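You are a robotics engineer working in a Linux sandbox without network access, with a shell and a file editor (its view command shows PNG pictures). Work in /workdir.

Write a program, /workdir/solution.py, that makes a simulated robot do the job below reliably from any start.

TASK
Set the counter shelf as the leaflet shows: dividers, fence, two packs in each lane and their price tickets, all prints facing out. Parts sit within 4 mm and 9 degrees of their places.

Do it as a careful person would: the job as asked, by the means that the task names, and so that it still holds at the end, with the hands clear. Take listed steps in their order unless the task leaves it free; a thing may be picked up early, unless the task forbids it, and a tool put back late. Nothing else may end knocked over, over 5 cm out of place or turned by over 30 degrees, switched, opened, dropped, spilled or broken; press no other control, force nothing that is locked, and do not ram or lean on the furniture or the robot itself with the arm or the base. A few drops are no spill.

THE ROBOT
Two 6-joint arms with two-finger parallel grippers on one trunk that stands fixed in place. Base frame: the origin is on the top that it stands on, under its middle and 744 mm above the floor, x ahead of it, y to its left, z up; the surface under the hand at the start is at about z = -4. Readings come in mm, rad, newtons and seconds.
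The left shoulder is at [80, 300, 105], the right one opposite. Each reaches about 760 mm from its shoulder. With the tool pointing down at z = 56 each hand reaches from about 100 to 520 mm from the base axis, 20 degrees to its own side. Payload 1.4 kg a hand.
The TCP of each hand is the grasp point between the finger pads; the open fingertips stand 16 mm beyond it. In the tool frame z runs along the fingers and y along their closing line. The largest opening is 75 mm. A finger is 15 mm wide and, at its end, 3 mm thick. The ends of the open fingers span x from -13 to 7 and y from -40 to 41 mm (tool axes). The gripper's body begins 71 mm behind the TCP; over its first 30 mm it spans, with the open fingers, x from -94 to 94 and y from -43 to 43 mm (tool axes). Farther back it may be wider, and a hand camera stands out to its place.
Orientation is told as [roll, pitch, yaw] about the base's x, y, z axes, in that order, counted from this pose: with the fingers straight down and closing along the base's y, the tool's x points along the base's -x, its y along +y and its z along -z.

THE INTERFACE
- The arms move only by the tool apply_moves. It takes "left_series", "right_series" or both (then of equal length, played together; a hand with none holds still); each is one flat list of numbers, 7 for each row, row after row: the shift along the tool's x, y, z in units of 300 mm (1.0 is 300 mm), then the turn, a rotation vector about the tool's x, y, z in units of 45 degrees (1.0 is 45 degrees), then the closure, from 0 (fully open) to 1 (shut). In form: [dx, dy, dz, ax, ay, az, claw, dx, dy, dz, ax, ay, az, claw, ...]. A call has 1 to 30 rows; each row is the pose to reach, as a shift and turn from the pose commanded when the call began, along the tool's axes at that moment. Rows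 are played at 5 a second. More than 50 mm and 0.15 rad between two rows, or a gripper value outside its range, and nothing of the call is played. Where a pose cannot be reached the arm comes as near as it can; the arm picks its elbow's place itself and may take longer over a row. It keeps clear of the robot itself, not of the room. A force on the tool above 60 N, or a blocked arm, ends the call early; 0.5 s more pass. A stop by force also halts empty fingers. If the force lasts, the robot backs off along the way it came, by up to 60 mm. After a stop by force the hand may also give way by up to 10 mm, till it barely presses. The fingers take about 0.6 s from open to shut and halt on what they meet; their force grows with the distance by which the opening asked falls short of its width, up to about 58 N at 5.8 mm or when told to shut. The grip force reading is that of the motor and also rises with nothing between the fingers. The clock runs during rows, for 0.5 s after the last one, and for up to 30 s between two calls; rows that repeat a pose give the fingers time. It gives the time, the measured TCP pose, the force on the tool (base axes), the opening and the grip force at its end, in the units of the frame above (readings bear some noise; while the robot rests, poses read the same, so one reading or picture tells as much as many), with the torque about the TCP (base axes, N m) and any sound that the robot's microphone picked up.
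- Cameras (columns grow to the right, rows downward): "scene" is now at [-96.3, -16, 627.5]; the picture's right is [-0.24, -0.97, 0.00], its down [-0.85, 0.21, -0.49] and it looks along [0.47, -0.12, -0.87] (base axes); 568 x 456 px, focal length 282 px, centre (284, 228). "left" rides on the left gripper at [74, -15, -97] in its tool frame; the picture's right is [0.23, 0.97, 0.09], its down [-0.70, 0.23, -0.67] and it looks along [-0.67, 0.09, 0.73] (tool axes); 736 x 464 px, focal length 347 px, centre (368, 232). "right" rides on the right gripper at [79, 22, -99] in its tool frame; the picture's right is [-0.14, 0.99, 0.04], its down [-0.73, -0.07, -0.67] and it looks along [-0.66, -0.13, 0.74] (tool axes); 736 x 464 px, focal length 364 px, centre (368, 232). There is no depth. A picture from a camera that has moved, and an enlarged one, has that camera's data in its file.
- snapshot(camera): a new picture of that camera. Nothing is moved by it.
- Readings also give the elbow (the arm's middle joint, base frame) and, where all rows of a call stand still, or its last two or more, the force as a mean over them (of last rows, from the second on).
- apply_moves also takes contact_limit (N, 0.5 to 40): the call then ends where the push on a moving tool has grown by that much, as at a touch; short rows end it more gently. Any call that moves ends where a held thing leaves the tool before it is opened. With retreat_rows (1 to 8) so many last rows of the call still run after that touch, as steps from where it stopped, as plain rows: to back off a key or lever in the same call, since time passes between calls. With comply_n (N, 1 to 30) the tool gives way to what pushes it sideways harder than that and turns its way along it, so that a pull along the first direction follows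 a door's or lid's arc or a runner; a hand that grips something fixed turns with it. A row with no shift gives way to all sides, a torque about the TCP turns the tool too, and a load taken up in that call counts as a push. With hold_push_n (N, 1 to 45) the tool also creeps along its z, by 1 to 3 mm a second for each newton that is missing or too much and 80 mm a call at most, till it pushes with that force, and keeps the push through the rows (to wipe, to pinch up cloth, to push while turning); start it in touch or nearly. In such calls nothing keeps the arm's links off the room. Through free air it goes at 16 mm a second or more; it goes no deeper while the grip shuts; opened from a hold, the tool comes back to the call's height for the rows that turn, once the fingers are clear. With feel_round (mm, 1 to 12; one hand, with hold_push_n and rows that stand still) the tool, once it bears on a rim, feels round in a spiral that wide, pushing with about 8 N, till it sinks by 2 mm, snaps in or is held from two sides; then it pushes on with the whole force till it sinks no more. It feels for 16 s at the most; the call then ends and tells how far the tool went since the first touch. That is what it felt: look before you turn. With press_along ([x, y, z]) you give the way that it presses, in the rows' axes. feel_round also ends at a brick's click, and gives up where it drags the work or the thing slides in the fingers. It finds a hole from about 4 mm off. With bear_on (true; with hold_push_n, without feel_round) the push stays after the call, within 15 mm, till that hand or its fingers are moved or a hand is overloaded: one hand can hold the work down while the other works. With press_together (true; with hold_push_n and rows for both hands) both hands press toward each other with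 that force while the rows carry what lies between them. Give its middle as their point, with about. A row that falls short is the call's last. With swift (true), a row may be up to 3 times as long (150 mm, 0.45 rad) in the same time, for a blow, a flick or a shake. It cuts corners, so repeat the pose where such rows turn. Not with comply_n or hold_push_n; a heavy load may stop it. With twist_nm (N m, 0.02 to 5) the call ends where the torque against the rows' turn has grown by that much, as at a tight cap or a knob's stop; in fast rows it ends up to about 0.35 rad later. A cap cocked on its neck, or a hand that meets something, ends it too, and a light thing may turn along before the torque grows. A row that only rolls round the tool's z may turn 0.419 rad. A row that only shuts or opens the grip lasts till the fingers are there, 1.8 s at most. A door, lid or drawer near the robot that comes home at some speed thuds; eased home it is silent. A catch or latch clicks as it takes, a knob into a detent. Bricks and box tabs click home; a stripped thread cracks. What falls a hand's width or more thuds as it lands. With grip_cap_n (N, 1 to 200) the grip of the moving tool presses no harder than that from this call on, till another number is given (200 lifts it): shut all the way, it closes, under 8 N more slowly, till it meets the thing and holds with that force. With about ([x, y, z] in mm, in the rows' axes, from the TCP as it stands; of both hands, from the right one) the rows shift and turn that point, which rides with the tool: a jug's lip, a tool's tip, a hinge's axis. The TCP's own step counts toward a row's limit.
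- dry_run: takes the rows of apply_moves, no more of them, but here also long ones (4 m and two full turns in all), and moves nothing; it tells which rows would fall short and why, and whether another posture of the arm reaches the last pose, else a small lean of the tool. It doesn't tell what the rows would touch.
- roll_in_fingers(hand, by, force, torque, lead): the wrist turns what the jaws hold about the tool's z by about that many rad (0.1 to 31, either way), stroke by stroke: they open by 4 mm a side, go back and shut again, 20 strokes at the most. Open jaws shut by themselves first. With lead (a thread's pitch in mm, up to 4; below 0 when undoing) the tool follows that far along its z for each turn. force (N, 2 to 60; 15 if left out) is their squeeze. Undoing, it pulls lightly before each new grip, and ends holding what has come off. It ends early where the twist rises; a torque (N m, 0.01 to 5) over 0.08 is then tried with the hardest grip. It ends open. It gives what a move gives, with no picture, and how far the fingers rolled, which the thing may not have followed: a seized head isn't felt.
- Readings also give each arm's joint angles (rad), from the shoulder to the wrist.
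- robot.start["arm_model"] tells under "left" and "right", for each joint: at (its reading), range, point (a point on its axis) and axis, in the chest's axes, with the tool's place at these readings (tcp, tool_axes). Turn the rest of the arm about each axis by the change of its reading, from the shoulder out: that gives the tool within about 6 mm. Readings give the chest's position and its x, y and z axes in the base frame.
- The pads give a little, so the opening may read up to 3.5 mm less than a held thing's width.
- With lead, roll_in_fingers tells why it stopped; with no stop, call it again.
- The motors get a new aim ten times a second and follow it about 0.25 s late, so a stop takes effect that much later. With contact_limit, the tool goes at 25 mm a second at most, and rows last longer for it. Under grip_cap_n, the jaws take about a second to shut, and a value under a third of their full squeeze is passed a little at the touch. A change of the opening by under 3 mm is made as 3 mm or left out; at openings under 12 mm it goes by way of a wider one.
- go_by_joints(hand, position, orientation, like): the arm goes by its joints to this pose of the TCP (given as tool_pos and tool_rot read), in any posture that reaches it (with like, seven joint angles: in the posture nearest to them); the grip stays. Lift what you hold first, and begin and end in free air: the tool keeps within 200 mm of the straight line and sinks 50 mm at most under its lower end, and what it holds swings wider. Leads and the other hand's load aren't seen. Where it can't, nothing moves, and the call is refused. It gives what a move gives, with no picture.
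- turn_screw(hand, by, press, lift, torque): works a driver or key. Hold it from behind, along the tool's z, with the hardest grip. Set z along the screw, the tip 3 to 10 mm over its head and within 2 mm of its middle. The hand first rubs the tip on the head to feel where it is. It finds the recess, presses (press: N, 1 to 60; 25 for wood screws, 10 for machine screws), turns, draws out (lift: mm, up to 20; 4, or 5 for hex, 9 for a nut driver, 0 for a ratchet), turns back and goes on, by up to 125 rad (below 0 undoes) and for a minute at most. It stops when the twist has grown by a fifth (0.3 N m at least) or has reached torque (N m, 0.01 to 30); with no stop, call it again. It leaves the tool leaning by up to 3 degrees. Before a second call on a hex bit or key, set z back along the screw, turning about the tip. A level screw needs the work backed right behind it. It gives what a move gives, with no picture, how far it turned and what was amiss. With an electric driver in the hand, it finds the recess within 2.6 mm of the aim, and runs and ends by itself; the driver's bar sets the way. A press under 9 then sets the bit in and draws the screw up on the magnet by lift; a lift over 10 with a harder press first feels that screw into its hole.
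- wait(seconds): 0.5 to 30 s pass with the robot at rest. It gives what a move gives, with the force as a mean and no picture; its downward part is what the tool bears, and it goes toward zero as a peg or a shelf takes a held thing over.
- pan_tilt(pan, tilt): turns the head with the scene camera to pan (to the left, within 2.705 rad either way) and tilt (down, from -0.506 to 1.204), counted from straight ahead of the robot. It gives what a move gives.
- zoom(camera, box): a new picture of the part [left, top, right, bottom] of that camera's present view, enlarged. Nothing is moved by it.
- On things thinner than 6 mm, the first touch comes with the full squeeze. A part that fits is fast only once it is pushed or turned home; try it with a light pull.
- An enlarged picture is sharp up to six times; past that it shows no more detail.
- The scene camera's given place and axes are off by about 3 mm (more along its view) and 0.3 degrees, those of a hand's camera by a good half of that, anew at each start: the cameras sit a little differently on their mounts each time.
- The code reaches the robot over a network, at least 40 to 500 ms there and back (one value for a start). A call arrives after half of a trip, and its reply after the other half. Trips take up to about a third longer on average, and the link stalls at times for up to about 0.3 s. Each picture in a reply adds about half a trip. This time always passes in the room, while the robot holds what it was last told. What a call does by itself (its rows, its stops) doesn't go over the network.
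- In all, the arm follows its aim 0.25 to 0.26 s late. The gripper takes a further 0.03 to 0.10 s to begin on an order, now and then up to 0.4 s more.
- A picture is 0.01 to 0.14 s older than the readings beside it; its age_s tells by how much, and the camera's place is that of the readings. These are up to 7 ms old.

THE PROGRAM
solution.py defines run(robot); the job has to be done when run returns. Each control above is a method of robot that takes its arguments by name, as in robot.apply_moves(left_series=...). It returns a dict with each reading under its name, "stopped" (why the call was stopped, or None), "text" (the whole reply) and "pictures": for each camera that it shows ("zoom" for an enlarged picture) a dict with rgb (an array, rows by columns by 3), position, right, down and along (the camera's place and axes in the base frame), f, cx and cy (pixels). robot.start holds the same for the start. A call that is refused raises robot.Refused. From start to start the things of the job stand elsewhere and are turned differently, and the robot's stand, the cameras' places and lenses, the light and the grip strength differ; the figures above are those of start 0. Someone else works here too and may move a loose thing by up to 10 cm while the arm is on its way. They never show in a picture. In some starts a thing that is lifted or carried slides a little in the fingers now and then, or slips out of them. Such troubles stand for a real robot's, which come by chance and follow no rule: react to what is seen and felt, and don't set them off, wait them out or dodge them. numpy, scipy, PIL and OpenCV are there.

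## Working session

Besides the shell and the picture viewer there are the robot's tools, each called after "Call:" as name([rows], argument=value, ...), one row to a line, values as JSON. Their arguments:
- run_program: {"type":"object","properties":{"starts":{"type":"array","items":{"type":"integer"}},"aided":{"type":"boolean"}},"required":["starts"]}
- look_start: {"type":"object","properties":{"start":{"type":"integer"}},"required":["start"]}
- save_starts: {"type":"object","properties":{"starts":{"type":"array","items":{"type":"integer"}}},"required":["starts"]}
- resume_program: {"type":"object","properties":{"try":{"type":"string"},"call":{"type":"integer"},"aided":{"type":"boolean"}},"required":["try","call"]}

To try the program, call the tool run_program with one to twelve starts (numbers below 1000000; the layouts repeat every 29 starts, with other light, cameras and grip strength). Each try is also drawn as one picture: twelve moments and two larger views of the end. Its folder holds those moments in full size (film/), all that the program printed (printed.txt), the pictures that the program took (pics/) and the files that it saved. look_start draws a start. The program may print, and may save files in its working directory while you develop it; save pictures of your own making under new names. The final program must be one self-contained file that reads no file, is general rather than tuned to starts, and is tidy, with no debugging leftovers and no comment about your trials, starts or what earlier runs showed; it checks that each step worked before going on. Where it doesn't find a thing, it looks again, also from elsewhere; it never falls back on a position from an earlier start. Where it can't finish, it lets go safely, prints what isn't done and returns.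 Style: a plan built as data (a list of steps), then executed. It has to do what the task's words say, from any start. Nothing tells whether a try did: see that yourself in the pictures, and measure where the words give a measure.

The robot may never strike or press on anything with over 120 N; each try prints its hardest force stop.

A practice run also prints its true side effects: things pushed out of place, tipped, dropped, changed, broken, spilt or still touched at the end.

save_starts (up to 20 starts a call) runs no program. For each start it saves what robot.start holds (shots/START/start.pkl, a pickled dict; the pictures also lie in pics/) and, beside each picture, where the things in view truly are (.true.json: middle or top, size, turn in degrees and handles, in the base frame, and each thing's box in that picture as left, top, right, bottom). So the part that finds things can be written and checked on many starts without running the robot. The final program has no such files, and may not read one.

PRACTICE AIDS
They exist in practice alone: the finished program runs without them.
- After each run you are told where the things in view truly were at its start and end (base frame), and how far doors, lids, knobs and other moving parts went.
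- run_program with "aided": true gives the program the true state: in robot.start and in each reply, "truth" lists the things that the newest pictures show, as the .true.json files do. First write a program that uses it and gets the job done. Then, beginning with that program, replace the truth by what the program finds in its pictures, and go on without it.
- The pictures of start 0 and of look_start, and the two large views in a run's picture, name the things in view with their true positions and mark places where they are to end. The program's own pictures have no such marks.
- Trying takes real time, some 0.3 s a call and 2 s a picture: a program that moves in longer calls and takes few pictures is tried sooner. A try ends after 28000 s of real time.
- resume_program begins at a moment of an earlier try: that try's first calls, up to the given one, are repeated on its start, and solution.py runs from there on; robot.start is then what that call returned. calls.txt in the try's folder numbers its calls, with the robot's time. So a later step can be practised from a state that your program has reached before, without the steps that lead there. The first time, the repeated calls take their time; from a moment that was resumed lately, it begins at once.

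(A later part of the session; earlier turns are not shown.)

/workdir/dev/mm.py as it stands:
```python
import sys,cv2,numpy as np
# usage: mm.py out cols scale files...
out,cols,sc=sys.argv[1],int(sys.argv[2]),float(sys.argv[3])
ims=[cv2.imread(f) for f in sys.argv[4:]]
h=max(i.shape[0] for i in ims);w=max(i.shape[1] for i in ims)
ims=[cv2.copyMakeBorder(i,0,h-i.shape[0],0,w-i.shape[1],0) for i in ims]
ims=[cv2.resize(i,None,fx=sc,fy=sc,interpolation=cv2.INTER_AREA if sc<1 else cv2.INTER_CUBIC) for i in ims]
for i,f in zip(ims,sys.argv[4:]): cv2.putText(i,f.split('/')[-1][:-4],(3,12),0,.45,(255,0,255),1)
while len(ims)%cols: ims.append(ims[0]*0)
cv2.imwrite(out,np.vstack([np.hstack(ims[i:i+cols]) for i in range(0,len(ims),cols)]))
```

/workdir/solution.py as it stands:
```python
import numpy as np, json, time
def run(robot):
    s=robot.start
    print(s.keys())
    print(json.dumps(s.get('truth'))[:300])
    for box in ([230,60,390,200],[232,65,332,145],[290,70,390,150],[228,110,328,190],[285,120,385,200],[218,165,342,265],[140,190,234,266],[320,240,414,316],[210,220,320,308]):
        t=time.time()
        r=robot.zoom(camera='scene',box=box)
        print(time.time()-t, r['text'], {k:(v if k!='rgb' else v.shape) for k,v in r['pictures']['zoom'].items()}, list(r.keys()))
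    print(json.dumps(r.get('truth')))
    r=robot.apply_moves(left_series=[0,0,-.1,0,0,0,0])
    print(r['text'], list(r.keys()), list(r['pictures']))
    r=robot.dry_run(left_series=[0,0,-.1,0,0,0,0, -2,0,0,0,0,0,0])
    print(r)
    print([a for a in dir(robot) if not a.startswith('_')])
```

View /workdir/v/a.png

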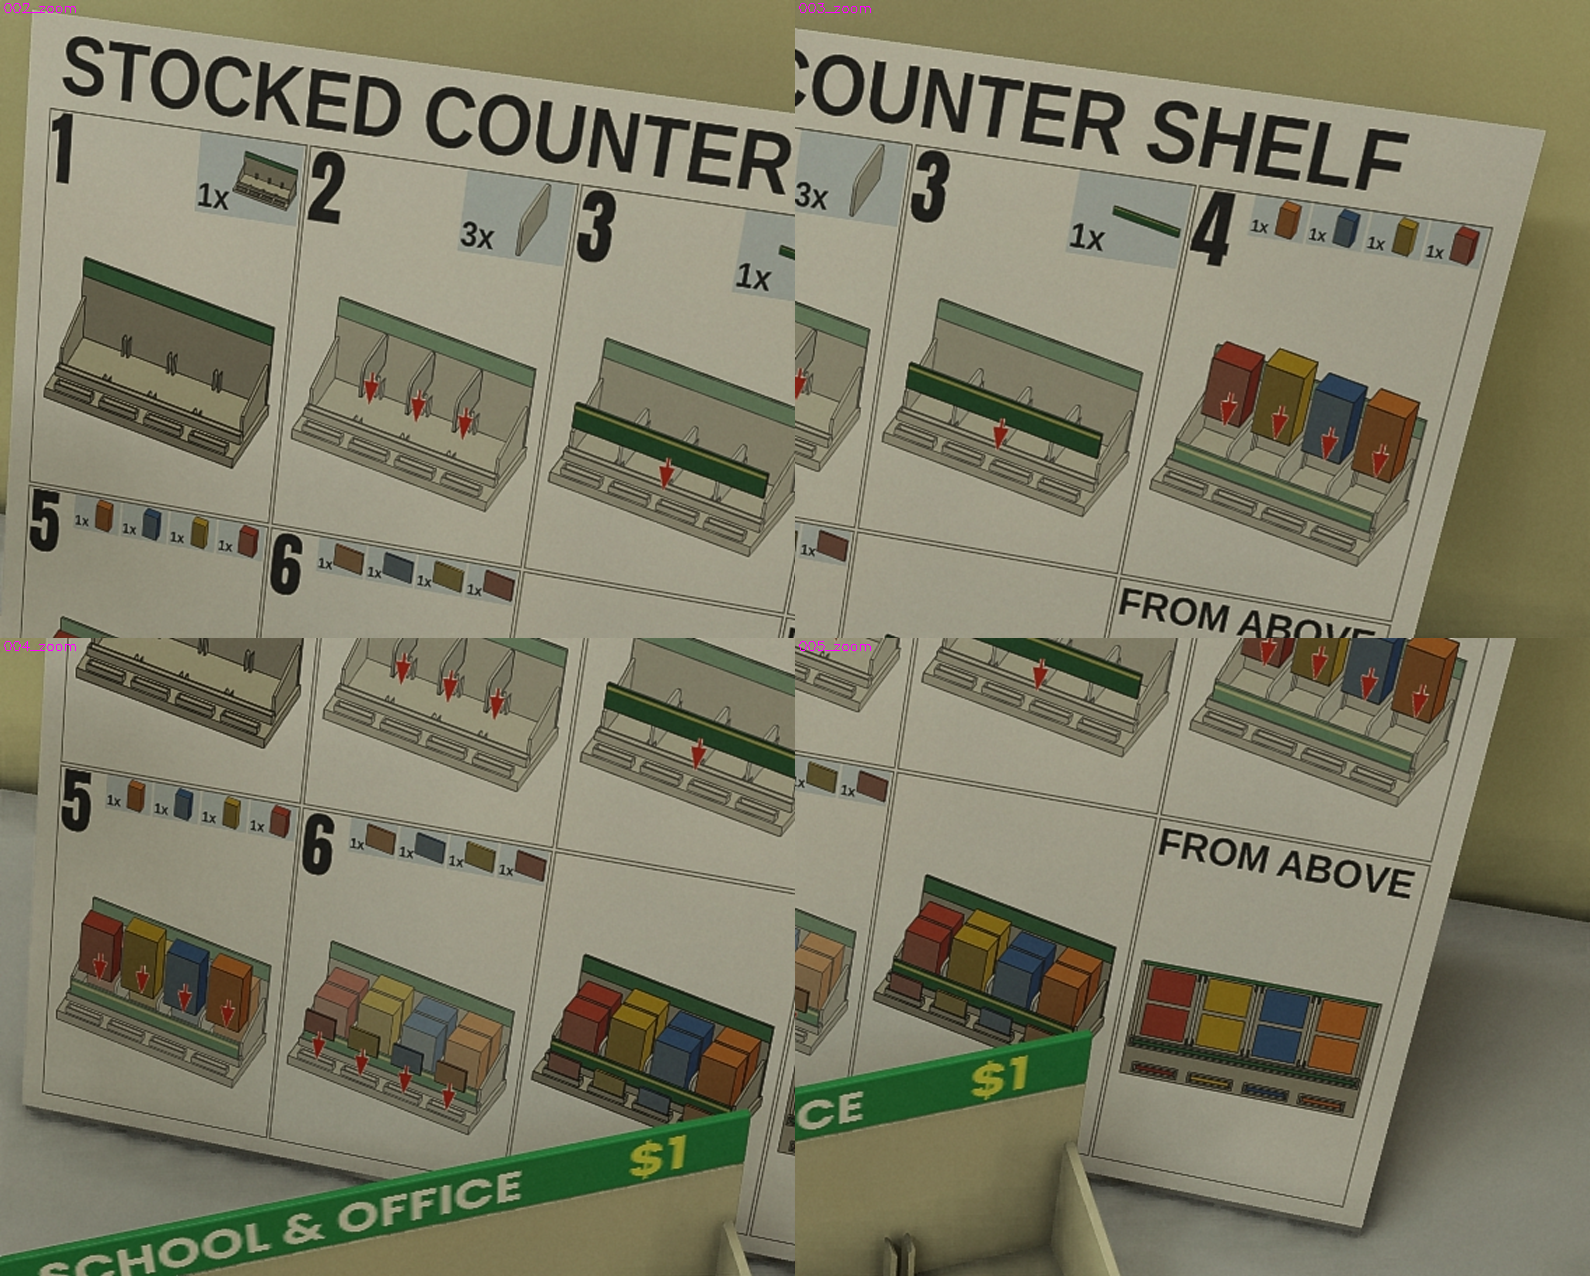

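View /workdir/v/b.png

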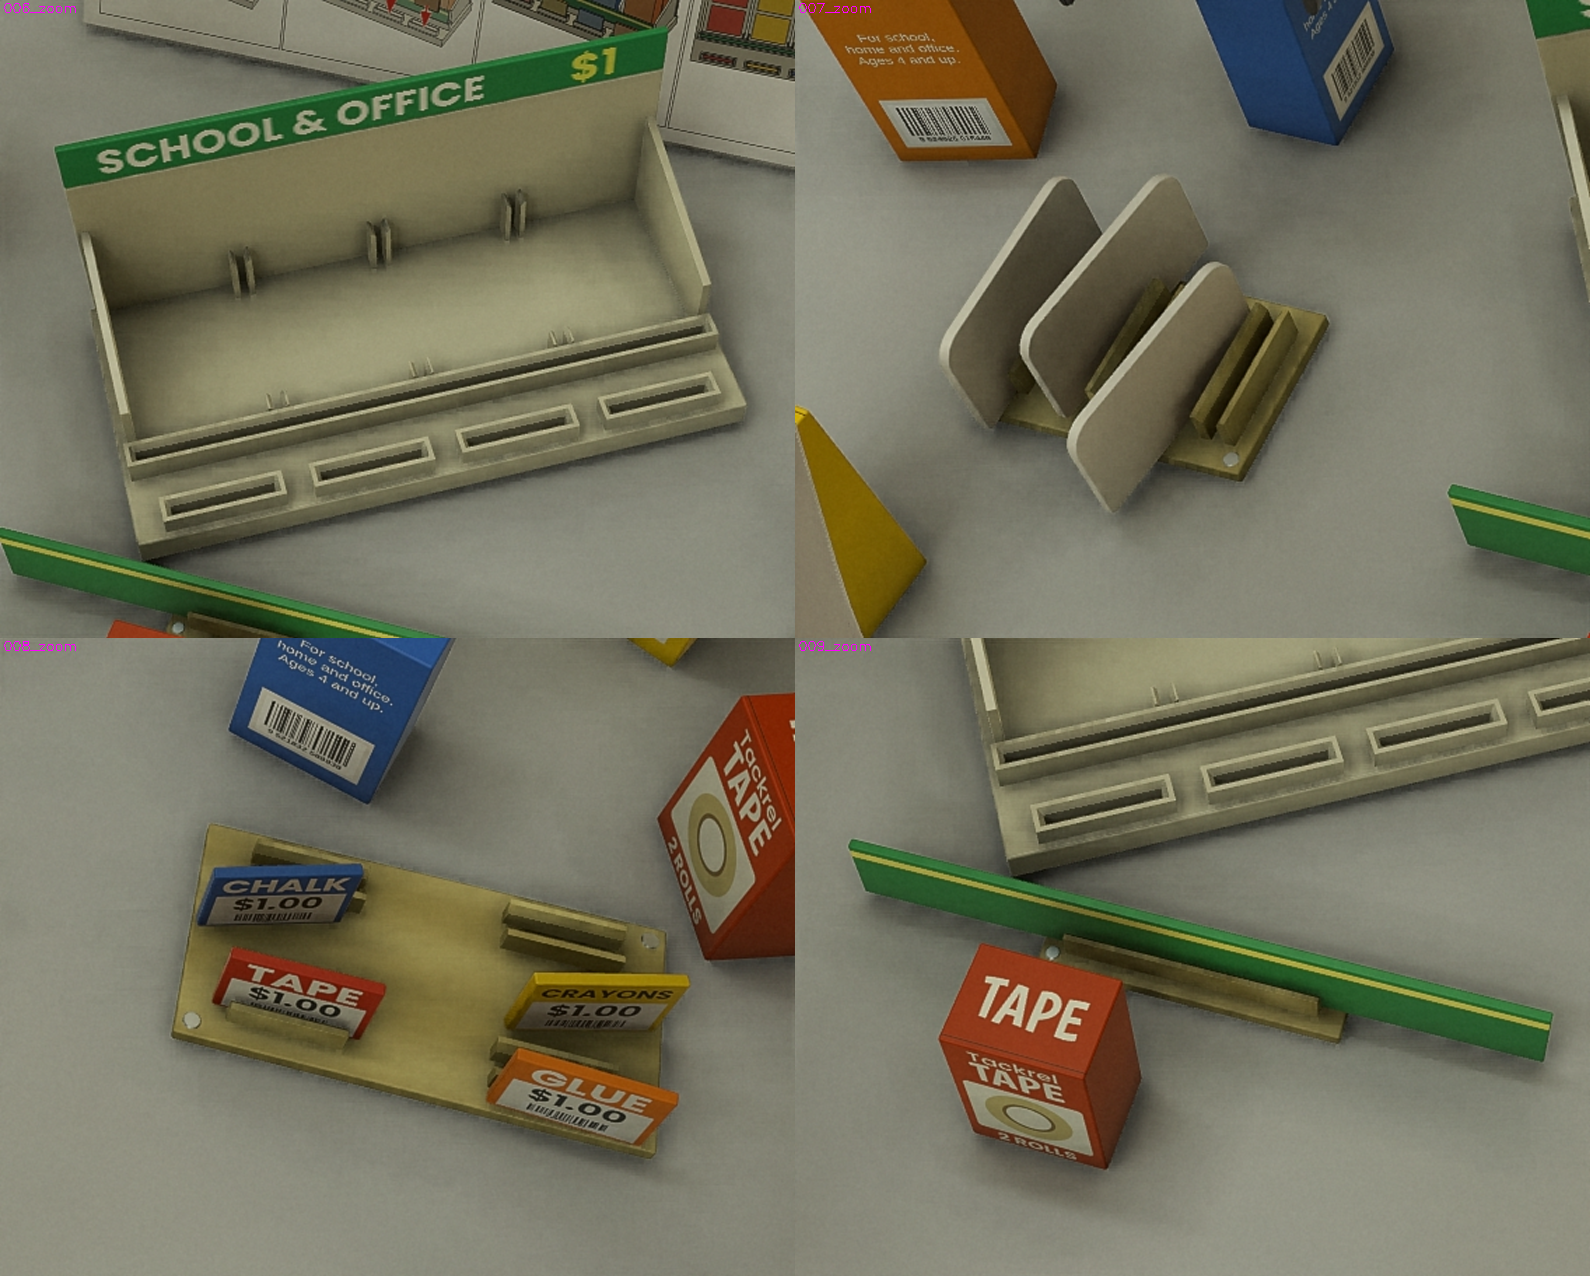

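Call:
save_starts(starts=[29,58,87,30,59,45,74,1016,33,62])

```text
shots/29: start.pkl, pics/000_scene.true.json, pics/000_right.true.json, pics/000_left.true.json
shots/58: start.pkl, pics/000_scene.true.json, pics/000_right.true.json, pics/000_left.true.json
shots/87: start.pkl, pics/000_scene.true.json, pics/000_right.true.json, pics/000_left.true.json
shots/30: start.pkl, pics/000_scene.true.json, pics/000_right.true.json, pics/000_left.true.json
shots/59: start.pkl, pics/000_scene.true.json, pics/000_right.true.json, pics/000_left.true.json
shots/45: start.pkl, pics/000_scene.true.json, pics/000_right.true.json, pics/000_left.true.json
shots/74: start.pkl, pics/000_scene.true.json, pics/000_right.true.json, pics/000_left.true.json
shots/1016: start.pkl, pics/000_scene.true.json, pics/000_right.true.json, pics/000_left.true.json
shots/33: start.pkl, pics/000_scene.true.json, pics/000_right.true.json, pics/000_left.true.json
shots/62: start.pkl, pics/000_scene.true.json, pics/000_right.true.json, pics/000_left.true.json
```

```bash
cd /workdir; cat > dev/tr.py <<'E'
import json,pickle,sys
def truth(s):
    T={}
    for c in ['scene','left','right']:
        for t in json.load(open(f'/workdir/shots/{s}/pics/000_{c}.true.json'))['things']:
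            T[(t['name'],tuple(t.get('centre',t.get('top',[]))))]=t
    return list(T.values())
if __name__=='__main__':
  for s in map(int,sys.argv[1:]):
    T=truth(s)
    print(s,T[0]['size'][0],'; '.join(f"{t['name'].split()[0][:4] if 'div' not in t['name'] else 'div'} {int(t['centre'][0])},{int(t['centre'][1])},{int(t['yaw'])}"+(f" tilt{t['tilt']}" if t['tilt'] else '') for t in T))
E
python3 dev/tr.py 0 29 58 87 1 30 59 16 45 74 4 33 62; python3 dev/mm.py v/a.png 3 1 shots/{29,58,87,30,45,74}/pics/000_scene.png
```

```text
0 269.0 coun 297,-155,176; div 192,202,-93; div 203,166,-94; div 196,133,-89; fron 140,-96,-94; tape 251,-270,116; tape 66,111,29; cray -25,-228,33; cray 410,-415,101; yell 147,-311,-98; chal 231,269,-44; chal 66,-142,41; glue 293,123,116; glue 198,-506,161; oran 176,-322,86; test 433,383,-94
29 269.0 coun 297,-155,176; div 192,202,-93; div 203,166,-94; div 196,133,-89; fron 140,-96,-94; tape 251,-270,116; tape 66,111,29; cray -25,-228,33; cray 410,-415,101; yell 147,-311,-98; chal 231,269,-44; chal 66,-142,41; glue 293,123,116; glue 198,-506,161; oran 176,-322,86; test 433,383,-94
58 269.0 coun 297,-155,176; div 192,202,-93; div 203,166,-94; div 196,133,-89; fron 140,-96,-94; tape 251,-270,116; tape 66,111,29; cray -25,-228,33; cray 410,-415,101; yell 147,-311,-98; chal 231,269,-44; chal 66,-142,41; glue 293,123,116; glue 198,-506,161; oran 176,-322,86; test 433,383,-94
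87 269.0 coun 297,-155,176; div 192,202,-93; div 203,166,-94; div 196,133,-89; fron 140,-96,-94; tape 251,-270,116; tape 66,111,29; cray -25,-228,33; cray 410,-415,101; yell 147,-311,-98; chal 231,269,-44; chal 66,-142,41; glue 293,123,116; glue 198,-506,161; oran 176,-322,86; test 433,383,-94
1 294.0 coun 345,-63,129; div 191,231,-84; div 205,202,-87; div 202,162,-91; fron 189,-67,-84; tape 243,-467,-40; tape 346,-390,125; red 267,-279,96; cray 260,356,-76; cray 393,164,-61; yell 229,-277,-70; chal 456,-416,70; chal 295,192,162; blue 256,-372,98; glue 410,266,112; glue 484,-248,-80
30 294.0 coun 345,-63,129; div 191,231,-84; div 205,202,-87; div 202,162,-91; fron 189,-67,-84; tape 243,-467,-40; tape 346,-390,125; red 267,-279,96; cray 260,356,-76; cray 393,164,-61; yell 229,-277,-70; chal 456,-416,70; chal 295,192,162; blue 256,-372,98; glue 410,266,112; glue 484,-248,-80
59 294.0 coun 345,-63,129; div 191,231,-84; div 205,202,-87; div 202,162,-91; fron 189,-67,-84; tape 243,-467,-40; tape 346,-390,125; red 267,-279,96; cray 260,356,-76; cray 393,164,-61; yell 229,-277,-70; chal 456,-416,70; chal 295,192,162; blue 256,-372,98; glue 410,266,112; glue 484,-248,-80
16 266.0 coun 373,41,-71; div 330,353,-102; div 334,324,-111; div 300,299,-111; fron 234,75,-102; tape 183,117,-103; tape 248,-285,-173; red 194,-144,-102; cray 353,-272,49; cray 237,396,72; yell 197,-228,-87; chal 447,289,168; chal 296,-165,60; blue 225,-142,-85; glue 423,408,95; glue 419,-383,-60
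45 266.0 coun 373,41,-71; div 330,353,-102; div 334,324,-111; div 300,299,-111; fron 234,75,-102; tape 183,117,-103; tape 248,-285,-173; red 194,-144,-102; cray 353,-272,49; cray 237,396,72; yell 197,-228,-87; chal 447,289,168; chal 296,-165,60; blue 225,-142,-85; glue 423,408,95; glue 419,-383,-60
74 266.0 coun 373,41,-71; div 330,353,-102; div 334,324,-111; div 300,299,-111; fron 234,75,-102; tape 183,117,-103; tape 248,-285,-173; red 194,-144,-102; cray 353,-272,49; cray 237,396,72; yell 197,-228,-87; chal 447,289,168; chal 296,-165,60; blue 225,-142,-85; glue 423,408,95; glue 419,-383,-60
4 308.0 coun 329,58,88; div 243,346,-93; div 233,309,-85; fron 197,83,-93; tape 420,305,124; tape 155,464,147; red 248,-215,-90; cray 433,-117,124; cray 348,-212,-14; yell 242,-137,-93; chal 337,316,-97; chal 459,168,29; blue 186,-220,87; glue 136,-59,86; glue 219,-66,-8; oran 190,-134,87
33 308.0 coun 329,58,88; div 244,391,-87; div 243,346,-93; div 233,309,-85; fron 196,83,-93; tape 420,305,124; tape 155,464,147; red 248,-215,-90; cray 433,-117,124; cray 348,-212,-14; yell 242,-137,-93; chal 337,316,-97; chal 459,168,29; blue 186,-220,87; glue 136,-59,86; glue 219,-66,-8
62 308.0 coun 329,58,88; div 244,391,-87; div 243,346,-93; div 233,309,-85; fron 197,83,-93; tape 420,305,124; tape 155,464,147; red 248,-215,-90; cray 433,-117,124; cray 348,-212,-14; yell 242,-137,-93; chal 337,316,-97; chal 459,168,29; blue 186,-220,87; glue 136,-59,86; glue 220,-66,-8
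```

View /workdir/v/a.png

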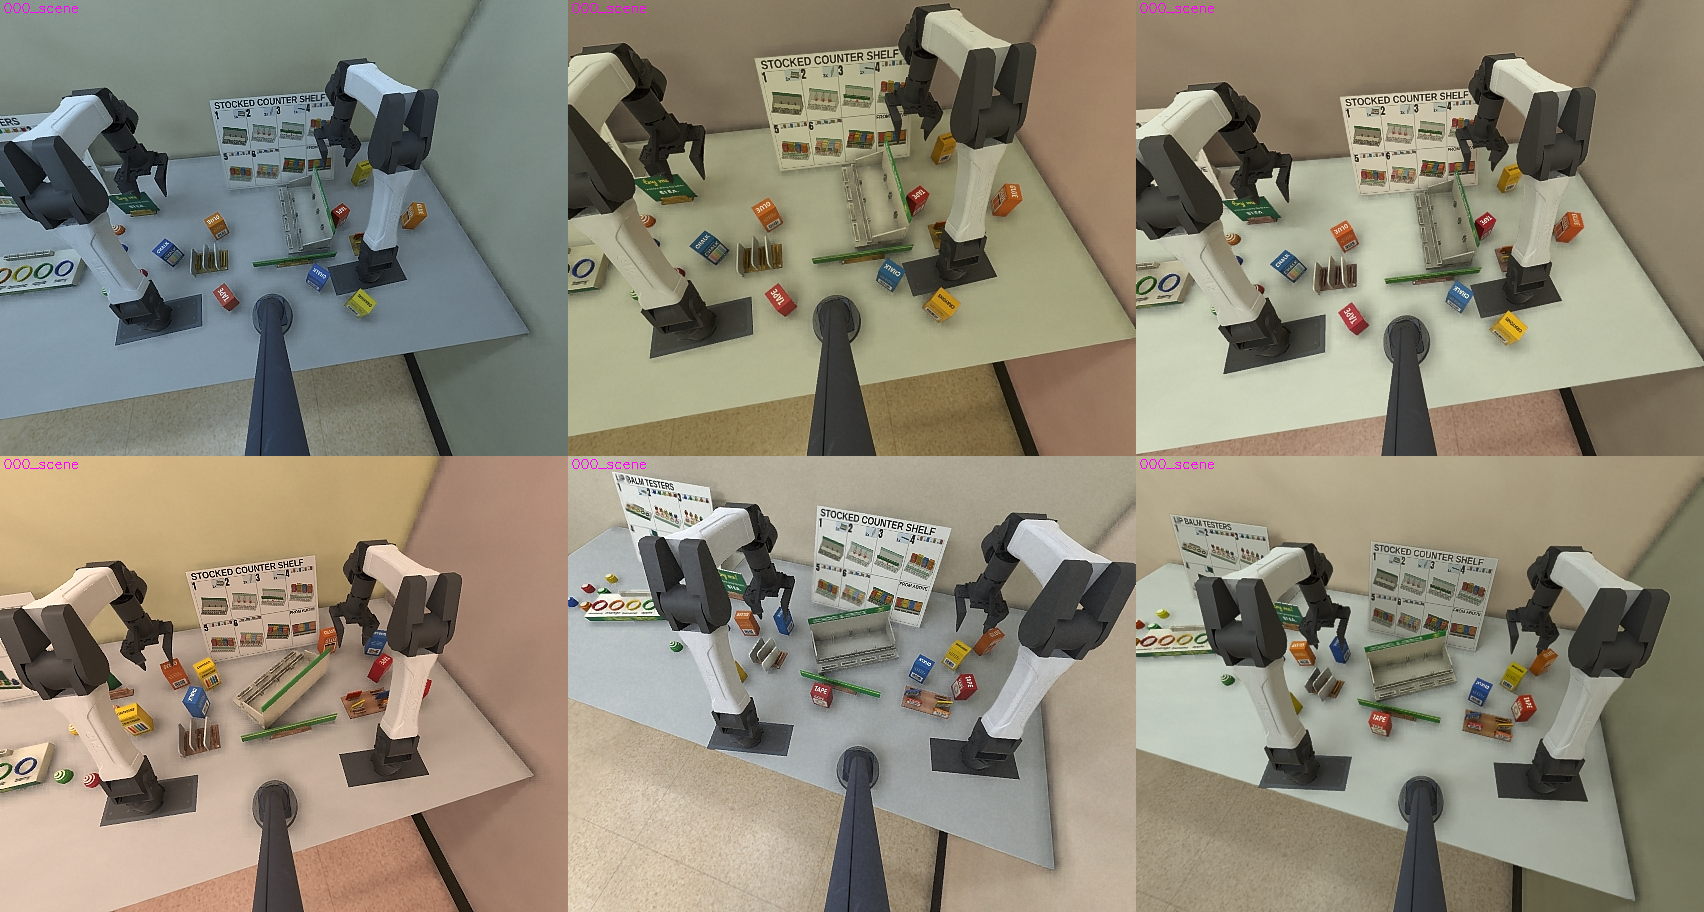

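```bash
cd /workdir; python3 - <<'E'
import pickle,numpy as np,glob
rows=[];cams=[]
from scipy.spatial.transform import Rotation as Ro
for f in sorted(glob.glob('shots/*/start.pkl')):
    d=pickle.load(open(f,'rb'))
    for h in('left','right'):
        m=d['arm_model'][h];P=np.array(m['point']);A=np.array(m['axis']);T=np.array(m['tool_axes']);t=np.array(m['tcp']);q=m['at']
        rad=np.cross(A[1],[0,0,1]);ph=q[1]+q[3]+q[4]
        u=rad*np.sin(ph)+np.array([0,0,np.cos(ph)]); n=np.cross(u,A[1])
        fa=P[4]-P[3]; ua=P[3]-P[1]
        W=P[4]+u*((P[5]-P[4])@u)
        rows.append([np.linalg.norm((P[1]-P[0])[:2]),np.linalg.norm(ua),np.arctan2(ua@rad,ua[2])-q[1],np.linalg.norm(fa),np.arctan2(fa@rad,fa[2])-q[1]-q[3],(P[5]-P[4])@u,(P[6]-P[4])@n,(P[5]-P[0])@A[1],*(T@(t-W)),*(T@(t-P[6])),*d['chest position']])
        R=Ro.from_euler('xyz',d[h+'_tool_rot']).as_matrix()@np.diag([-1,1,-1])
        p=d['pictures'][h]
        cams.append([*(R.T@(p['position']-d[h+'_tool_pos'])),*(R.T@p['along']),*(R.T@p['right']),p['f'],np.abs(R-T.T).max()])
    if f.split('/')[1] in('8','11','14','3'): print(d['left_tool_pos'],d['left_tool_rot'],d['right_tool_pos'],d['right_tool_rot'])
np.set_printoptions(precision=4,suppress=True,linewidth=200)
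rows=np.array(rows);print(rows.mean(0));print(rows.std(0))
cams=np.array(cams);print(cams.mean(0));print(cams.min(0));print(cams.max(0)); print(np.sort(cams[:,1]).round())
E
```

```text
[396.6, 294.4, 118.4] [-0.012, 0.014, 0.002] [161.6, -543.6, 123.2] [-0.017, -0.003, -0.003]
[399.1, 294.8, 123.6] [-0.01, 0.003, 0.002] [401.7, -296.4, 124.7] [0.002, -0.005, 0.007]
[396.7, 294.0, 116.7] [-0.012, 0.014, 0.0] [397.8, -294.9, 122.0] [0.011, 0.021, -0.004]
[189.7, 629.3, 115.4] [0.01, 0.0, 0.005] [394.8, -294.3, 124.4] [0.012, 0.033, -0.002]
[ 20.0013 264.0349  -0.     252.2393  -0.2402  73.9995  -0.0026  -0.0011  44.0074   0.0057 166.3035  44.0032   0.0072 131.0038  -0.0051   0.0256 105.0077]
[0.0068 0.0316 0.0001 0.0364 0.0002 0.0428 0.0397 0.0295 0.0406 0.0493 0.039  0.0421 0.0427 0.041  0.1085 0.1255 0.1047]
[ 79.9051   1.2794 -98.1802  -0.6449   0.0052   0.7508  -0.0001   0.9764  -0.0052 377.6269   0.0008]
[  74.074   -21.8445 -101.6584   -0.7052   -0.2128    0.6962   -0.3049    0.9519   -0.1051  334.9       0.0002]
[ 87.5251  22.8683 -94.9739  -0.568    0.2087   0.809    0.3066   0.9948   0.0936 423.3      0.0014]
[-22. -22. -21. -21. -20. -20. -20. -20. -19. -19. -18. -18. -18. -18. -18. -16. -16. -16. -15. -15. -14. -14. -14. -14. -14. -14. -14. -14. -14. -13. -12. -12. -12. -12. -12. -11. -11. -10. -10.
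  11.  12.  12.  13.  13.  13.  13.  14.  14.  14.  14.  15.  16.  16.  16.  19.  19.  19.  19.  20.  20.  20.  20.  21.  21.  21.  21.  22.  22.  22.  22.  22.  22.  22.  23.  23.  23.  23.  23.]
```

```bash
cd /workdir; mkdir -p src exp; cat > src/00_head.py <<'E'
import math
import time

import cv2
import numpy as np
from scipy import ndimage
from scipy.spatial.transform import Rotation
E
cat > src/10_kin.py <<'E'
# ---------------------------------------------------------------------------
# Poses and arm kinematics
# ---------------------------------------------------------------------------
# A pose is a 4 x 4 matrix in mm. A posture is (azimuth, shoulder, elbow, wrist
# pitch, wrist yaw, roll), counted the same way for both arms.

HANDS = ("left", "right")
ARM_BASE = {"left": np.array([60.0, 300.0, 105.0]), "right": np.array([60.0, -300.0, 105.0])}
SHOULDER_OUT, UPPER_ARM, FOREARM, FOREARM_BEND, WRIST_LINK = 20.0, 264.03, 252.24, 0.2402, 74.0
WRIST_TO_TCP = np.array([44.0, 0.0, 166.3])
Q_LOW = np.array([-2.583, -1.536, 0.035, -1.536, -1.536, -2.059])
Q_HIGH = np.array([2.583, 2.059, 3.054, 1.536, 1.536, 2.059])
TOOL_DOWN = np.diag([-1.0, 1.0, -1.0])
UP = np.array([0.0, 0.0, 1.0])


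def rot_x(a):
    c, s = math.cos(a), math.sin(a)
    return np.array([[1, 0, 0], [0, c, -s], [0, s, c]])


def rot_y(a):
    c, s = math.cos(a), math.sin(a)
    return np.array([[c, 0, s], [0, 1, 0], [-s, 0, c]])


def rot_z(a):
    c, s = math.cos(a), math.sin(a)
    return np.array([[c, -s, 0], [s, c, 0], [0, 0, 1]])


def rot_of(vector):
    return cv2.Rodrigues(np.asarray(vector, float))[0]


def vector_of(rotation):
    return Rotation.from_matrix(rotation).as_rotvec()


def pose(position=(0, 0, 0), rotation=np.eye(3)):
    out = np.eye(4)
    out[:3, :3], out[:3, 3] = rotation, position
    return out


def inverse(p):
    return pose(-p[:3, :3].T @ p[:3, 3], p[:3, :3].T)


def apply(p, points):
    return np.asarray(points, float) @ p[:3, :3].T + p[:3, 3]


def shifted(p, shift):
    return pose(p[:3, 3] + shift, p[:3, :3])


def between(a, b, share):
    turn = vector_of(a[:3, :3].T @ b[:3, :3])
    return pose(a[:3, 3] + share * (b[:3, 3] - a[:3, 3]), a[:3, :3] @ rot_of(share * turn))


def gap(a, b):
    """Distance and angle between two poses."""
    return (float(np.linalg.norm(a[:3, 3] - b[:3, 3])),
            float(np.linalg.norm(vector_of(a[:3, :3].T @ b[:3, :3]))))


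def wrap(angle):
    return (angle + math.pi) % (2 * math.pi) - math.pi


def unit(vector):
    return vector / np.maximum(np.linalg.norm(vector, axis=-1, keepdims=True), 1e-9)


def yaw_of(p):
    return math.atan2(p[1, 0], p[0, 0])


def chain(hand, q):
    """A point on each joint's axis, the axes, and the tool's pose."""
    plane = rot_z(q[0])
    out, side = plane[:, 0], plane[:, 1]

    def link(length, angle):
        return length * (out * math.sin(angle) + UP * math.cos(angle))

    pitch = q[1] + q[2] + q[3]
    shoulder = ARM_BASE[hand] + SHOULDER_OUT * out
    elbow = shoulder + link(UPPER_ARM, q[1])
    wrist = elbow + link(FOREARM, q[1] + q[2] - FOREARM_BEND)
    hub = wrist + link(WRIST_LINK, pitch)
    mount = plane @ rot_y(pitch - math.pi) @ rot_x(q[4])
    axes = mount @ rot_z(q[5]) @ TOOL_DOWN
    return (np.array([ARM_BASE[hand], shoulder, elbow, wrist, hub, hub]),
            np.array([UP, side, side, side, mount[:, 0], mount[:, 2]]),
            pose(hub + axes @ WRIST_TO_TCP, axes))


def forward(hand, q):
    return chain(hand, q)[2]


def jacobian(hand, q):
    """Shift of the TCP and turn of the tool (base axes) for each joint."""
    points, axes, tool = chain(hand, q)
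    return np.vstack([np.cross(axes, tool[:3, 3] - points).T, axes.T])


def posture(hand, tool, margin=0.0):
    """The posture that gives this tool pose, or None where a joint can't take it."""
    axes = tool[:3, :3]
    hub = tool[:3, 3] - axes @ WRIST_TO_TCP - ARM_BASE[hand]
    azimuth = math.atan2(hub[1], hub[0])
    local = rot_z(-azimuth) @ axes @ TOOL_DOWN
    wrist_yaw = -math.asin(max(-1.0, min(1.0, local[1, 2])))
    pitch = math.pi + math.atan2(local[0, 2], local[2, 2])
    roll = math.atan2(local[1, 0], local[1, 1])
    out = math.hypot(hub[0], hub[1]) - SHOULDER_OUT - WRIST_LINK * math.sin(pitch)
    up = hub[2] - WRIST_LINK * math.cos(pitch)
    cosine = (out * out + up * up - UPPER_ARM ** 2 - FOREARM ** 2) / (2 * UPPER_ARM * FOREARM)
    if abs(cosine) > 0.985:
        return None
    bend = math.acos(cosine)
    shoulder = math.atan2(out, up) - math.atan2(FOREARM * math.sin(bend), UPPER_ARM + FOREARM * cosine)
    elbow = bend + FOREARM_BEND
    q = np.array([azimuth, shoulder, elbow, wrap(pitch - shoulder - elbow), wrist_yaw, roll])
    return q if np.all(q >= Q_LOW + margin) and np.all(q <= Q_HIGH - margin) else None
E
cat > exp/base.py <<'E'
import pickle
np.set_printoptions(precision=3,suppress=True,linewidth=200)
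def read_pose(r,h): return pose(r[h+'_tool_pos'],Rotation.from_euler('xyz',r[h+'_tool_rot']).as_matrix()@TOOL_DOWN)
class X:
    def __init__(s,robot):
        s.robot=robot; s.r=robot.start; s.cmd={h:read_pose(s.r,h) for h in HANDS}; s.claw={h:0. for h in HANDS}; s.log=[]; s.pics=[]
    def sync(s,h,T):
        s.r=s.robot.go_by_joints(hand=h,position=list(map(float,T[:3,3])),orientation=list(map(float,Rotation.from_matrix(T[:3,:3]@TOOL_DOWN).as_euler('xyz'))))
        s.cmd[h]=T; s.note(h,'sync')
    def q(s,h): return posture(h,read_pose(s.r,h),-1)
    def qc(s,h): return posture(h,s.cmd[h],-1)
    def note(s,h,tag):
        s.log.append(dict(h=h,tag=tag,qc=s.qc(h),q=s.q(h),r={k:v for k,v in s.r.items() if k not in('pictures','text')}))
        if tag is not None: print(tag,h,'t',s.r['time'],'q',s.q(h),'dq mrad',np.round((s.q(h)-s.qc(h))*1000,1),'dp',np.round(read_pose(s.r,h)[:3,3]-s.cmd[h][:3,3],1),'F',s.r[h+'_force'],s.r[h+'_gripper_width'],s.r['stopped'])
    def play(s,paths,tag='',**kw):
        n=max(len(p) for p in paths.values())
        for i in range(0,n,30):
            args={}
            last={}
            for h,p in paths.items():
                rows=[]
                for k in range(i,min(n,i+30)):
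                    T=p[min(k,len(p)-1)]; d=inverse(s.cmd[h])@T
                    rows+=[*(d[:3,3]/300),*(vector_of(d[:3,:3])/(math.pi/4)),s.claw[h]]
                args[h+'_series']=list(map(float,rows)); last[h]=T
            s.r=s.robot.apply_moves(**args,**kw); s.cmd.update(last)
            if s.r['stopped']: print(s.r['text']);break
        for h in paths: s.note(h,tag)
    def jpath(s,h,q1,q0=None):
        q0=s.qc(h) if q0 is None else q0
        q1=np.array(q1,float)
        n=1
        while True:
            P=[forward(h,q0+(q1-q0)*t) for t in np.linspace(0,1,n+1)]
            g=np.array([gap(a,b) for a,b in zip(P,P[1:])])
            if g[:,0].max()<35 and g[:,1].max()<.13: return P[1:]
            n+=1
    def goq(s,tag='',**t): s.play({h:s.jpath(h,q) for h,q in t.items()},tag)
    def line(s,h,T,step=20,tag='',**kw):
        d,a=gap(s.cmd[h],T); n=int(max(d/step,a/.12))+1
        s.play({h:[between(s.cmd[h],T,(k+1)/n) for k in range(n)]},tag,**kw)
    def snap(s,cam,box=None,tag=''):
        r=s.robot.snapshot(camera=cam) if box is None else s.robot.zoom(camera=cam,box=[float(b) for b in box])
        p=dict(r['pictures'][cam if box is None else 'zoom']); p.update(cam=cam,box=box,tag=tag,truth=r.get('truth'),q={h:s.q(h) for h in HANDS},qc={h:s.qc(h) for h in HANDS},tool={h:read_pose(s.r,h) for h in HANDS},width={h:s.r[h+'_gripper_width'] for h in HANDS},nlog=len(s.log))
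        s.pics.append(p); return p
    def zoomat(s,p,pt,z=6,tag=''):
        d=np.array(pt)-p['position']; u=p['cx']+p['f']*(d@p['right'])/(d@p['along']); v=p['cy']+p['f']*(d@p['down'])/(d@p['along'])
        H,W=p['rgb'].shape[:2]; w,hh=W/z,H/z
        l=np.clip(u-w/2,0,W-w); t=np.clip(v-hh/2,0,H-hh)
        return s.snap(p['cam'],[l,t,l+w,t+hh],tag)
    def save(s):
        pickle.dump(dict(log=s.log,pics=[{k:v for k,v in p.items() if k!='rgb'} for p in s.pics]),open('data.pkl','wb'))
E
cat > exp/e1.py <<'E'
def run(robot):
    x=X(robot)
    try:
        for h in HANDS: x.sync(h,pose(x.cmd[h][:3,3]+[0,0,20],rot_y(-.1)@TOOL_DOWN))
        up=[0,0.3,1.1,1.3,0,0]
        x.goq(left=up,right=up)
        park=[0,-0.9,1.5,1.3,0,0]
        x.goq(left=park,right=park)
        p=x.snap('scene'); x.snap('left'); x.snap('right')
        h='left'
        T=pose([330,60,170],rot_z(-.7)@rot_y(-.25)@TOOL_DOWN)
        x.goq(left=posture(h,T))
        x.snap('left'); p=x.snap('scene'); x.zoomat(p,[330,60,230],3)
        x.r=robot.wait(seconds=2); x.note(h,'wait')
        q0=x.qc(h)
        for j in range(6):
            for d in [10,20,30,32,34,36,30,20,10,0,-10,-20,-30,-32,-34,0]:
                q=q0.copy(); q[j]+=d*.001*(1 if j<3 else 2)
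                x.goq(tag=f'j{j} {d}',left=q)
        x.sync(h,T)
    finally: x.save()
E
cat > dev/mk.sh <<'E'
#!/bin/bash
cd /workdir; cat src/00_head.py src/10_kin.py exp/base.py exp/$1.py > solution.py
E
chmod +x dev/mk.sh; dev/mk.sh e1
```

```text
(no output)
```

Call:
run_program(starts=[16], aided=true)

```text
start 16: the program crashed; ended at 6 s after 4 calls; force stops 0; side effects: none; picture: runs/006_start16/film.png
truly, at the start (base frame, mm): counter shelf middle [373.0, 41.0, 59.0], turned -71.0 degrees; shelf divider middle [330.0, 353.0, 27.0], turned -102.0 degrees; shelf divider middle [334.0, 324.0, 27.0], turned -111.0 degrees; shelf divider middle [300.0, 299.0, 27.0], turned -111.0 degrees; front fence middle [234.0, 75.0, 21.0], turned -102.0 degrees; tape pack middle [183.0, 117.0, 36.0], turned -103.0 degrees; tape pack middle [248.0, -285.0, 36.0], turned -173.0 degrees; red price ticket middle [194.0, -144.0, 21.0], turned -102.0 degrees; crayon box middle [353.0, -272.0, 44.0], turned 49.0 degrees; crayon box middle [237.0, 396.0, 44.0], turned 72.0 degrees; yellow price ticket middle [197.0, -228.0, 21.0], turned -87.0 degrees; chalk box middle [447.0, 289.0, 40.0], turned 168.0 degrees; chalk box middle [296.0, -165.0, 40.0], turned 60.0 degrees; blue price ticket middle [225.0, -142.0, 21.0], turned -85.0 degrees; glue stick pack middle [423.0, 408.0, 42.0], turned 95.0 degrees; glue stick pack middle [419.0, -383.0, 42.0], turned -60.0 degrees
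truly, at the end (base frame, mm): counter shelf middle [373.0, 41.0, 59.0], turned -71.0 degrees; shelf divider middle [330.0, 353.0, 27.0], turned -102.0 degrees; shelf divider middle [334.0, 324.0, 27.0], turned -111.0 degrees; shelf divider middle [300.0, 299.0, 27.0], turned -111.0 degrees; front fence middle [234.0, 75.0, 21.0], turned -102.0 degrees; tape pack middle [183.0, 117.0, 36.0], turned -103.0 degrees; tape pack middle [248.0, -285.0, 36.0], turned -173.0 degrees; red price ticket middle [194.0, -144.0, 21.0], turned -102.0 degrees; crayon box middle [353.0, -272.0, 44.0], turned 49.0 degrees; crayon box middle [237.0, 396.0, 44.0], turned 72.0 degrees; yellow price ticket middle [197.0, -228.0, 21.0], turned -87.0 degrees; chalk box middle [447.0, 289.0, 40.0], turned 168.0 degrees; chalk box middle [296.0, -165.0, 40.0], turned 60.0 degrees; blue price ticket middle [225.0, -142.0, 21.0], turned -85.0 degrees; glue stick pack middle [423.0, 408.0, 42.0], turned 95.0 degrees; glue stick pack middle [419.0, -383.0, 42.0], turned -60.0 degrees
sync left t 0.8 q [-0.013  0.346  1.375  1.337 -0.004  0.013] dq mrad [ 2.9 14.6 -9.2 10.5 -5.5 -2.9] dp [-0.1  0.2 -2.3] F [0.0, -0.1, 0.0] 75.0 None
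sync right t 1.7 q [ 0.012  0.345  1.352  1.355  0.003 -0.012] dq mrad [-2.4 10.5 -5.7  6.1  4.4  2.4] dp [ 0.1 -0.2 -1.9] F [6.3, 0.6, 1.2] 75.0 None
 left t 2.9 q [-0.006  0.314  1.109  1.307 -0.005  0.009] dq mrad [-5.8 13.6  8.9  7.  -5.1  9. ] dp [-1.4 -3.5 -8.1] F [-4.0, -0.6, -5.1] 75.0 None
 right t 2.9 q [ 0.002  0.3    1.125  1.304  0.003 -0.01 ] dq mrad [  1.9  -0.2  25.1   3.7   2.6 -10. ] dp [-4.4  1.6 -7.5] F [-3.6, 0.3, -4.8] 75.0 None
Traceback (most recent call last):
  File "solution.py", line 196, in run
    x.goq(left=park,right=park)
    ~~~~~^^^^^^^^^^^^^^^^^^^^^^
  File "solution.py", line 174, in goq
    def goq(s,tag='',**t): s.play({h:s.jpath(h,q) for h,q in t.items()},tag)
                           ~~~~~~^^^^^^^^^^^^^^^^^^^^^^^^^^^^^^^^^^^^^^^^^^^
  File "solution.py", line 164, in play
    for h in paths: s.note(h,tag)
                    ~~~~~~^^^^^^^
  File "solution.py", line 150, in note
    if tag is not None: print(tag,h,'t',s.r['time'],'q',s.q(h),'dq mrad',np.round((s.q(h)-s.qc(h))*1000,1),'dp',np.round(read_pose(s.r,h)[:3,3]-s.cmd[h][:3,3],1),'F',s.r[h+'_force'],s.r[h+'_gripper_width'],s.r['stopped'])
                                                                                   ~~~~~~^~~~~~~~
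TypeError: unsupported operand type(s) for -: 'NoneType' and 'NoneType'
```

```bash
cd /workdir; D=$(ls -d runs/*|tail -1); ls $D $D/pics; sed -e 's/ q \[[^]]*\]//; s/  */ /g; s/left t//; s/ 7[45].. None//' $D/printed.txt | cut -c1-150 | awk 'NR<12 || NR>100 {print; next} {sub(/dp.*/,""); print}'; python3 dev/mm.py v/a.png 3 .8 $(ls $D/pics/*.png | tail -6)
```

```text
runs/006_start16:
calls.txt
data.pkl
film
film.png
pics
printed.txt
solution.py

runs/006_start16/pics:
000_left.json
000_left.png
000_right.json
000_right.png
000_scene.json
000_scene.png
sync  0.8 dq mrad [ 2.9 14.6 -9.2 10.5 -5.5 -2.9] dp [-0.1 0.2 -2.3] F [0.0, -0.1, 0.0]
sync right t 1.7 dq mrad [-2.4 10.5 -5.7 6.1 4.4 2.4] dp [ 0.1 -0.2 -1.9] F [6.3, 0.6, 1.2]
  2.9 dq mrad [-5.8 13.6 8.9 7. -5.1 9. ] dp [-1.4 -3.5 -8.1] F [-4.0, -0.6, -5.1]
 right t 2.9 dq mrad [ 1.9 -0.2 25.1 3.7 2.6 -10. ] dp [-4.4 1.6 -7.5] F [-3.6, 0.3, -4.8]
Traceback (most recent call last):
 File "solution.py", line 196, in run
 x.goq(left=park,right=park)
 ~~~~~^^^^^^^^^^^^^^^^^^^^^^
 File "solution.py", line 174, in goq
 def goq(s,tag='',**t): s.play({h:s.jpath(h,q) for h,q in t.items()},tag)
 ~~~~~~^^^^^^^^^^^^^^^^^^^^^^^^^^^^^^^^^^^^^^^^^^^
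 File "solution.py", line 164, in play
 for h in paths: s.note(h,tag)
 ~~~~~~^^^^^^^
 File "solution.py", line 150, in note
 if tag is not None: print(tag,h,'t',s.r['time'],'q',s.q(h),'dq mrad',np.round((s.q(h)-s.qc(h))*1000,1),'
 ~~~~~~^~~~~~~~
TypeError: unsupported operand type(s) for -: 'NoneType' and 'NoneType'
```

View /workdir/v/a.png

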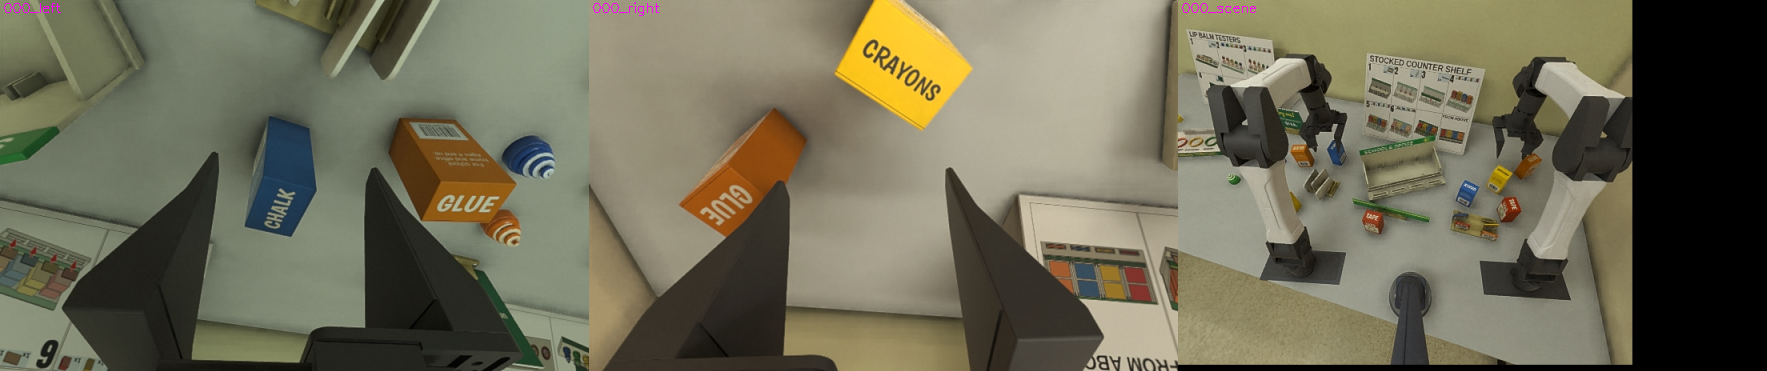

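```bash
cd /workdir; sed -i 's/park=\[0,-0.9,1.5,1.3,0,0\]/park=[0,-0.6,1.5,1.3,0,0]/' exp/e1.py; sed -i 's/    def save(s):/    def save(s):\n        print(" "*3000)/' exp/base.py; dev/mk.sh e1
```

```text
(no output)
```

Call:
run_program(starts=[16], aided=true)

```text
start 16: the program ran to its end; ended at 86 s after 109 calls; force stops 0; side effects: none; picture: runs/007_start16/film.png
truly, at the start (base frame, mm): counter shelf middle [373.0, 41.0, 59.0], turned -71.0 degrees; shelf divider middle [330.0, 353.0, 27.0], turned -102.0 degrees; shelf divider middle [334.0, 324.0, 27.0], turned -111.0 degrees; shelf divider middle [300.0, 299.0, 27.0], turned -111.0 degrees; front fence middle [234.0, 75.0, 21.0], turned -102.0 degrees; tape pack middle [183.0, 117.0, 36.0], turned -103.0 degrees; tape pack middle [248.0, -285.0, 36.0], turned -173.0 degrees; red price ticket middle [194.0, -144.0, 21.0], turned -102.0 degrees; crayon box middle [353.0, -272.0, 44.0], turned 49.0 degrees; crayon box middle [237.0, 396.0, 44.0], turned 72.0 degrees; yellow price ticket middle [197.0, -228.0, 21.0], turned -87.0 degrees; chalk box middle [447.0, 289.0, 40.0], turned 168.0 degrees; chalk box middle [296.0, -165.0, 40.0], turned 60.0 degrees; blue price ticket middle [225.0, -142.0, 21.0], turned -85.0 degrees; glue stick pack middle [423.0, 408.0, 42.0], turned 95.0 degrees; glue stick pack middle [419.0, -383.0, 42.0], turned -60.0 degrees
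truly, at the end (base frame, mm): counter shelf middle [373.0, 41.0, 59.0], turned -71.0 degrees; shelf divider middle [330.0, 353.0, 27.0], turned -102.0 degrees; shelf divider middle [334.0, 324.0, 27.0], turned -111.0 degrees; shelf divider middle [300.0, 299.0, 27.0], turned -111.0 degrees; front fence middle [234.0, 75.0, 21.0], turned -102.0 degrees; tape pack middle [183.0, 117.0, 36.0], turned -103.0 degrees; tape pack middle [248.0, -285.0, 36.0], turned -173.0 degrees; red price ticket middle [194.0, -144.0, 21.0], turned -102.0 degrees; crayon box middle [353.0, -272.0, 44.0], turned 49.0 degrees; yellow price ticket middle [197.0, -228.0, 21.0], turned -87.0 degrees; chalk box middle [447.0, 289.0, 40.0], turned 168.0 degrees; chalk box middle [296.0, -165.0, 40.0], turned 60.0 degrees; blue price ticket middle [225.0, -142.0, 21.0], turned -85.0 degrees; glue stick pack middle [423.0, 408.0, 42.0], turned 95.0 degrees; glue stick pack middle [419.0, -383.0, 42.0], turned -60.0 degrees; orange price ticket middle [168.0, -220.0, 21.0], turned -105.0 degrees
```

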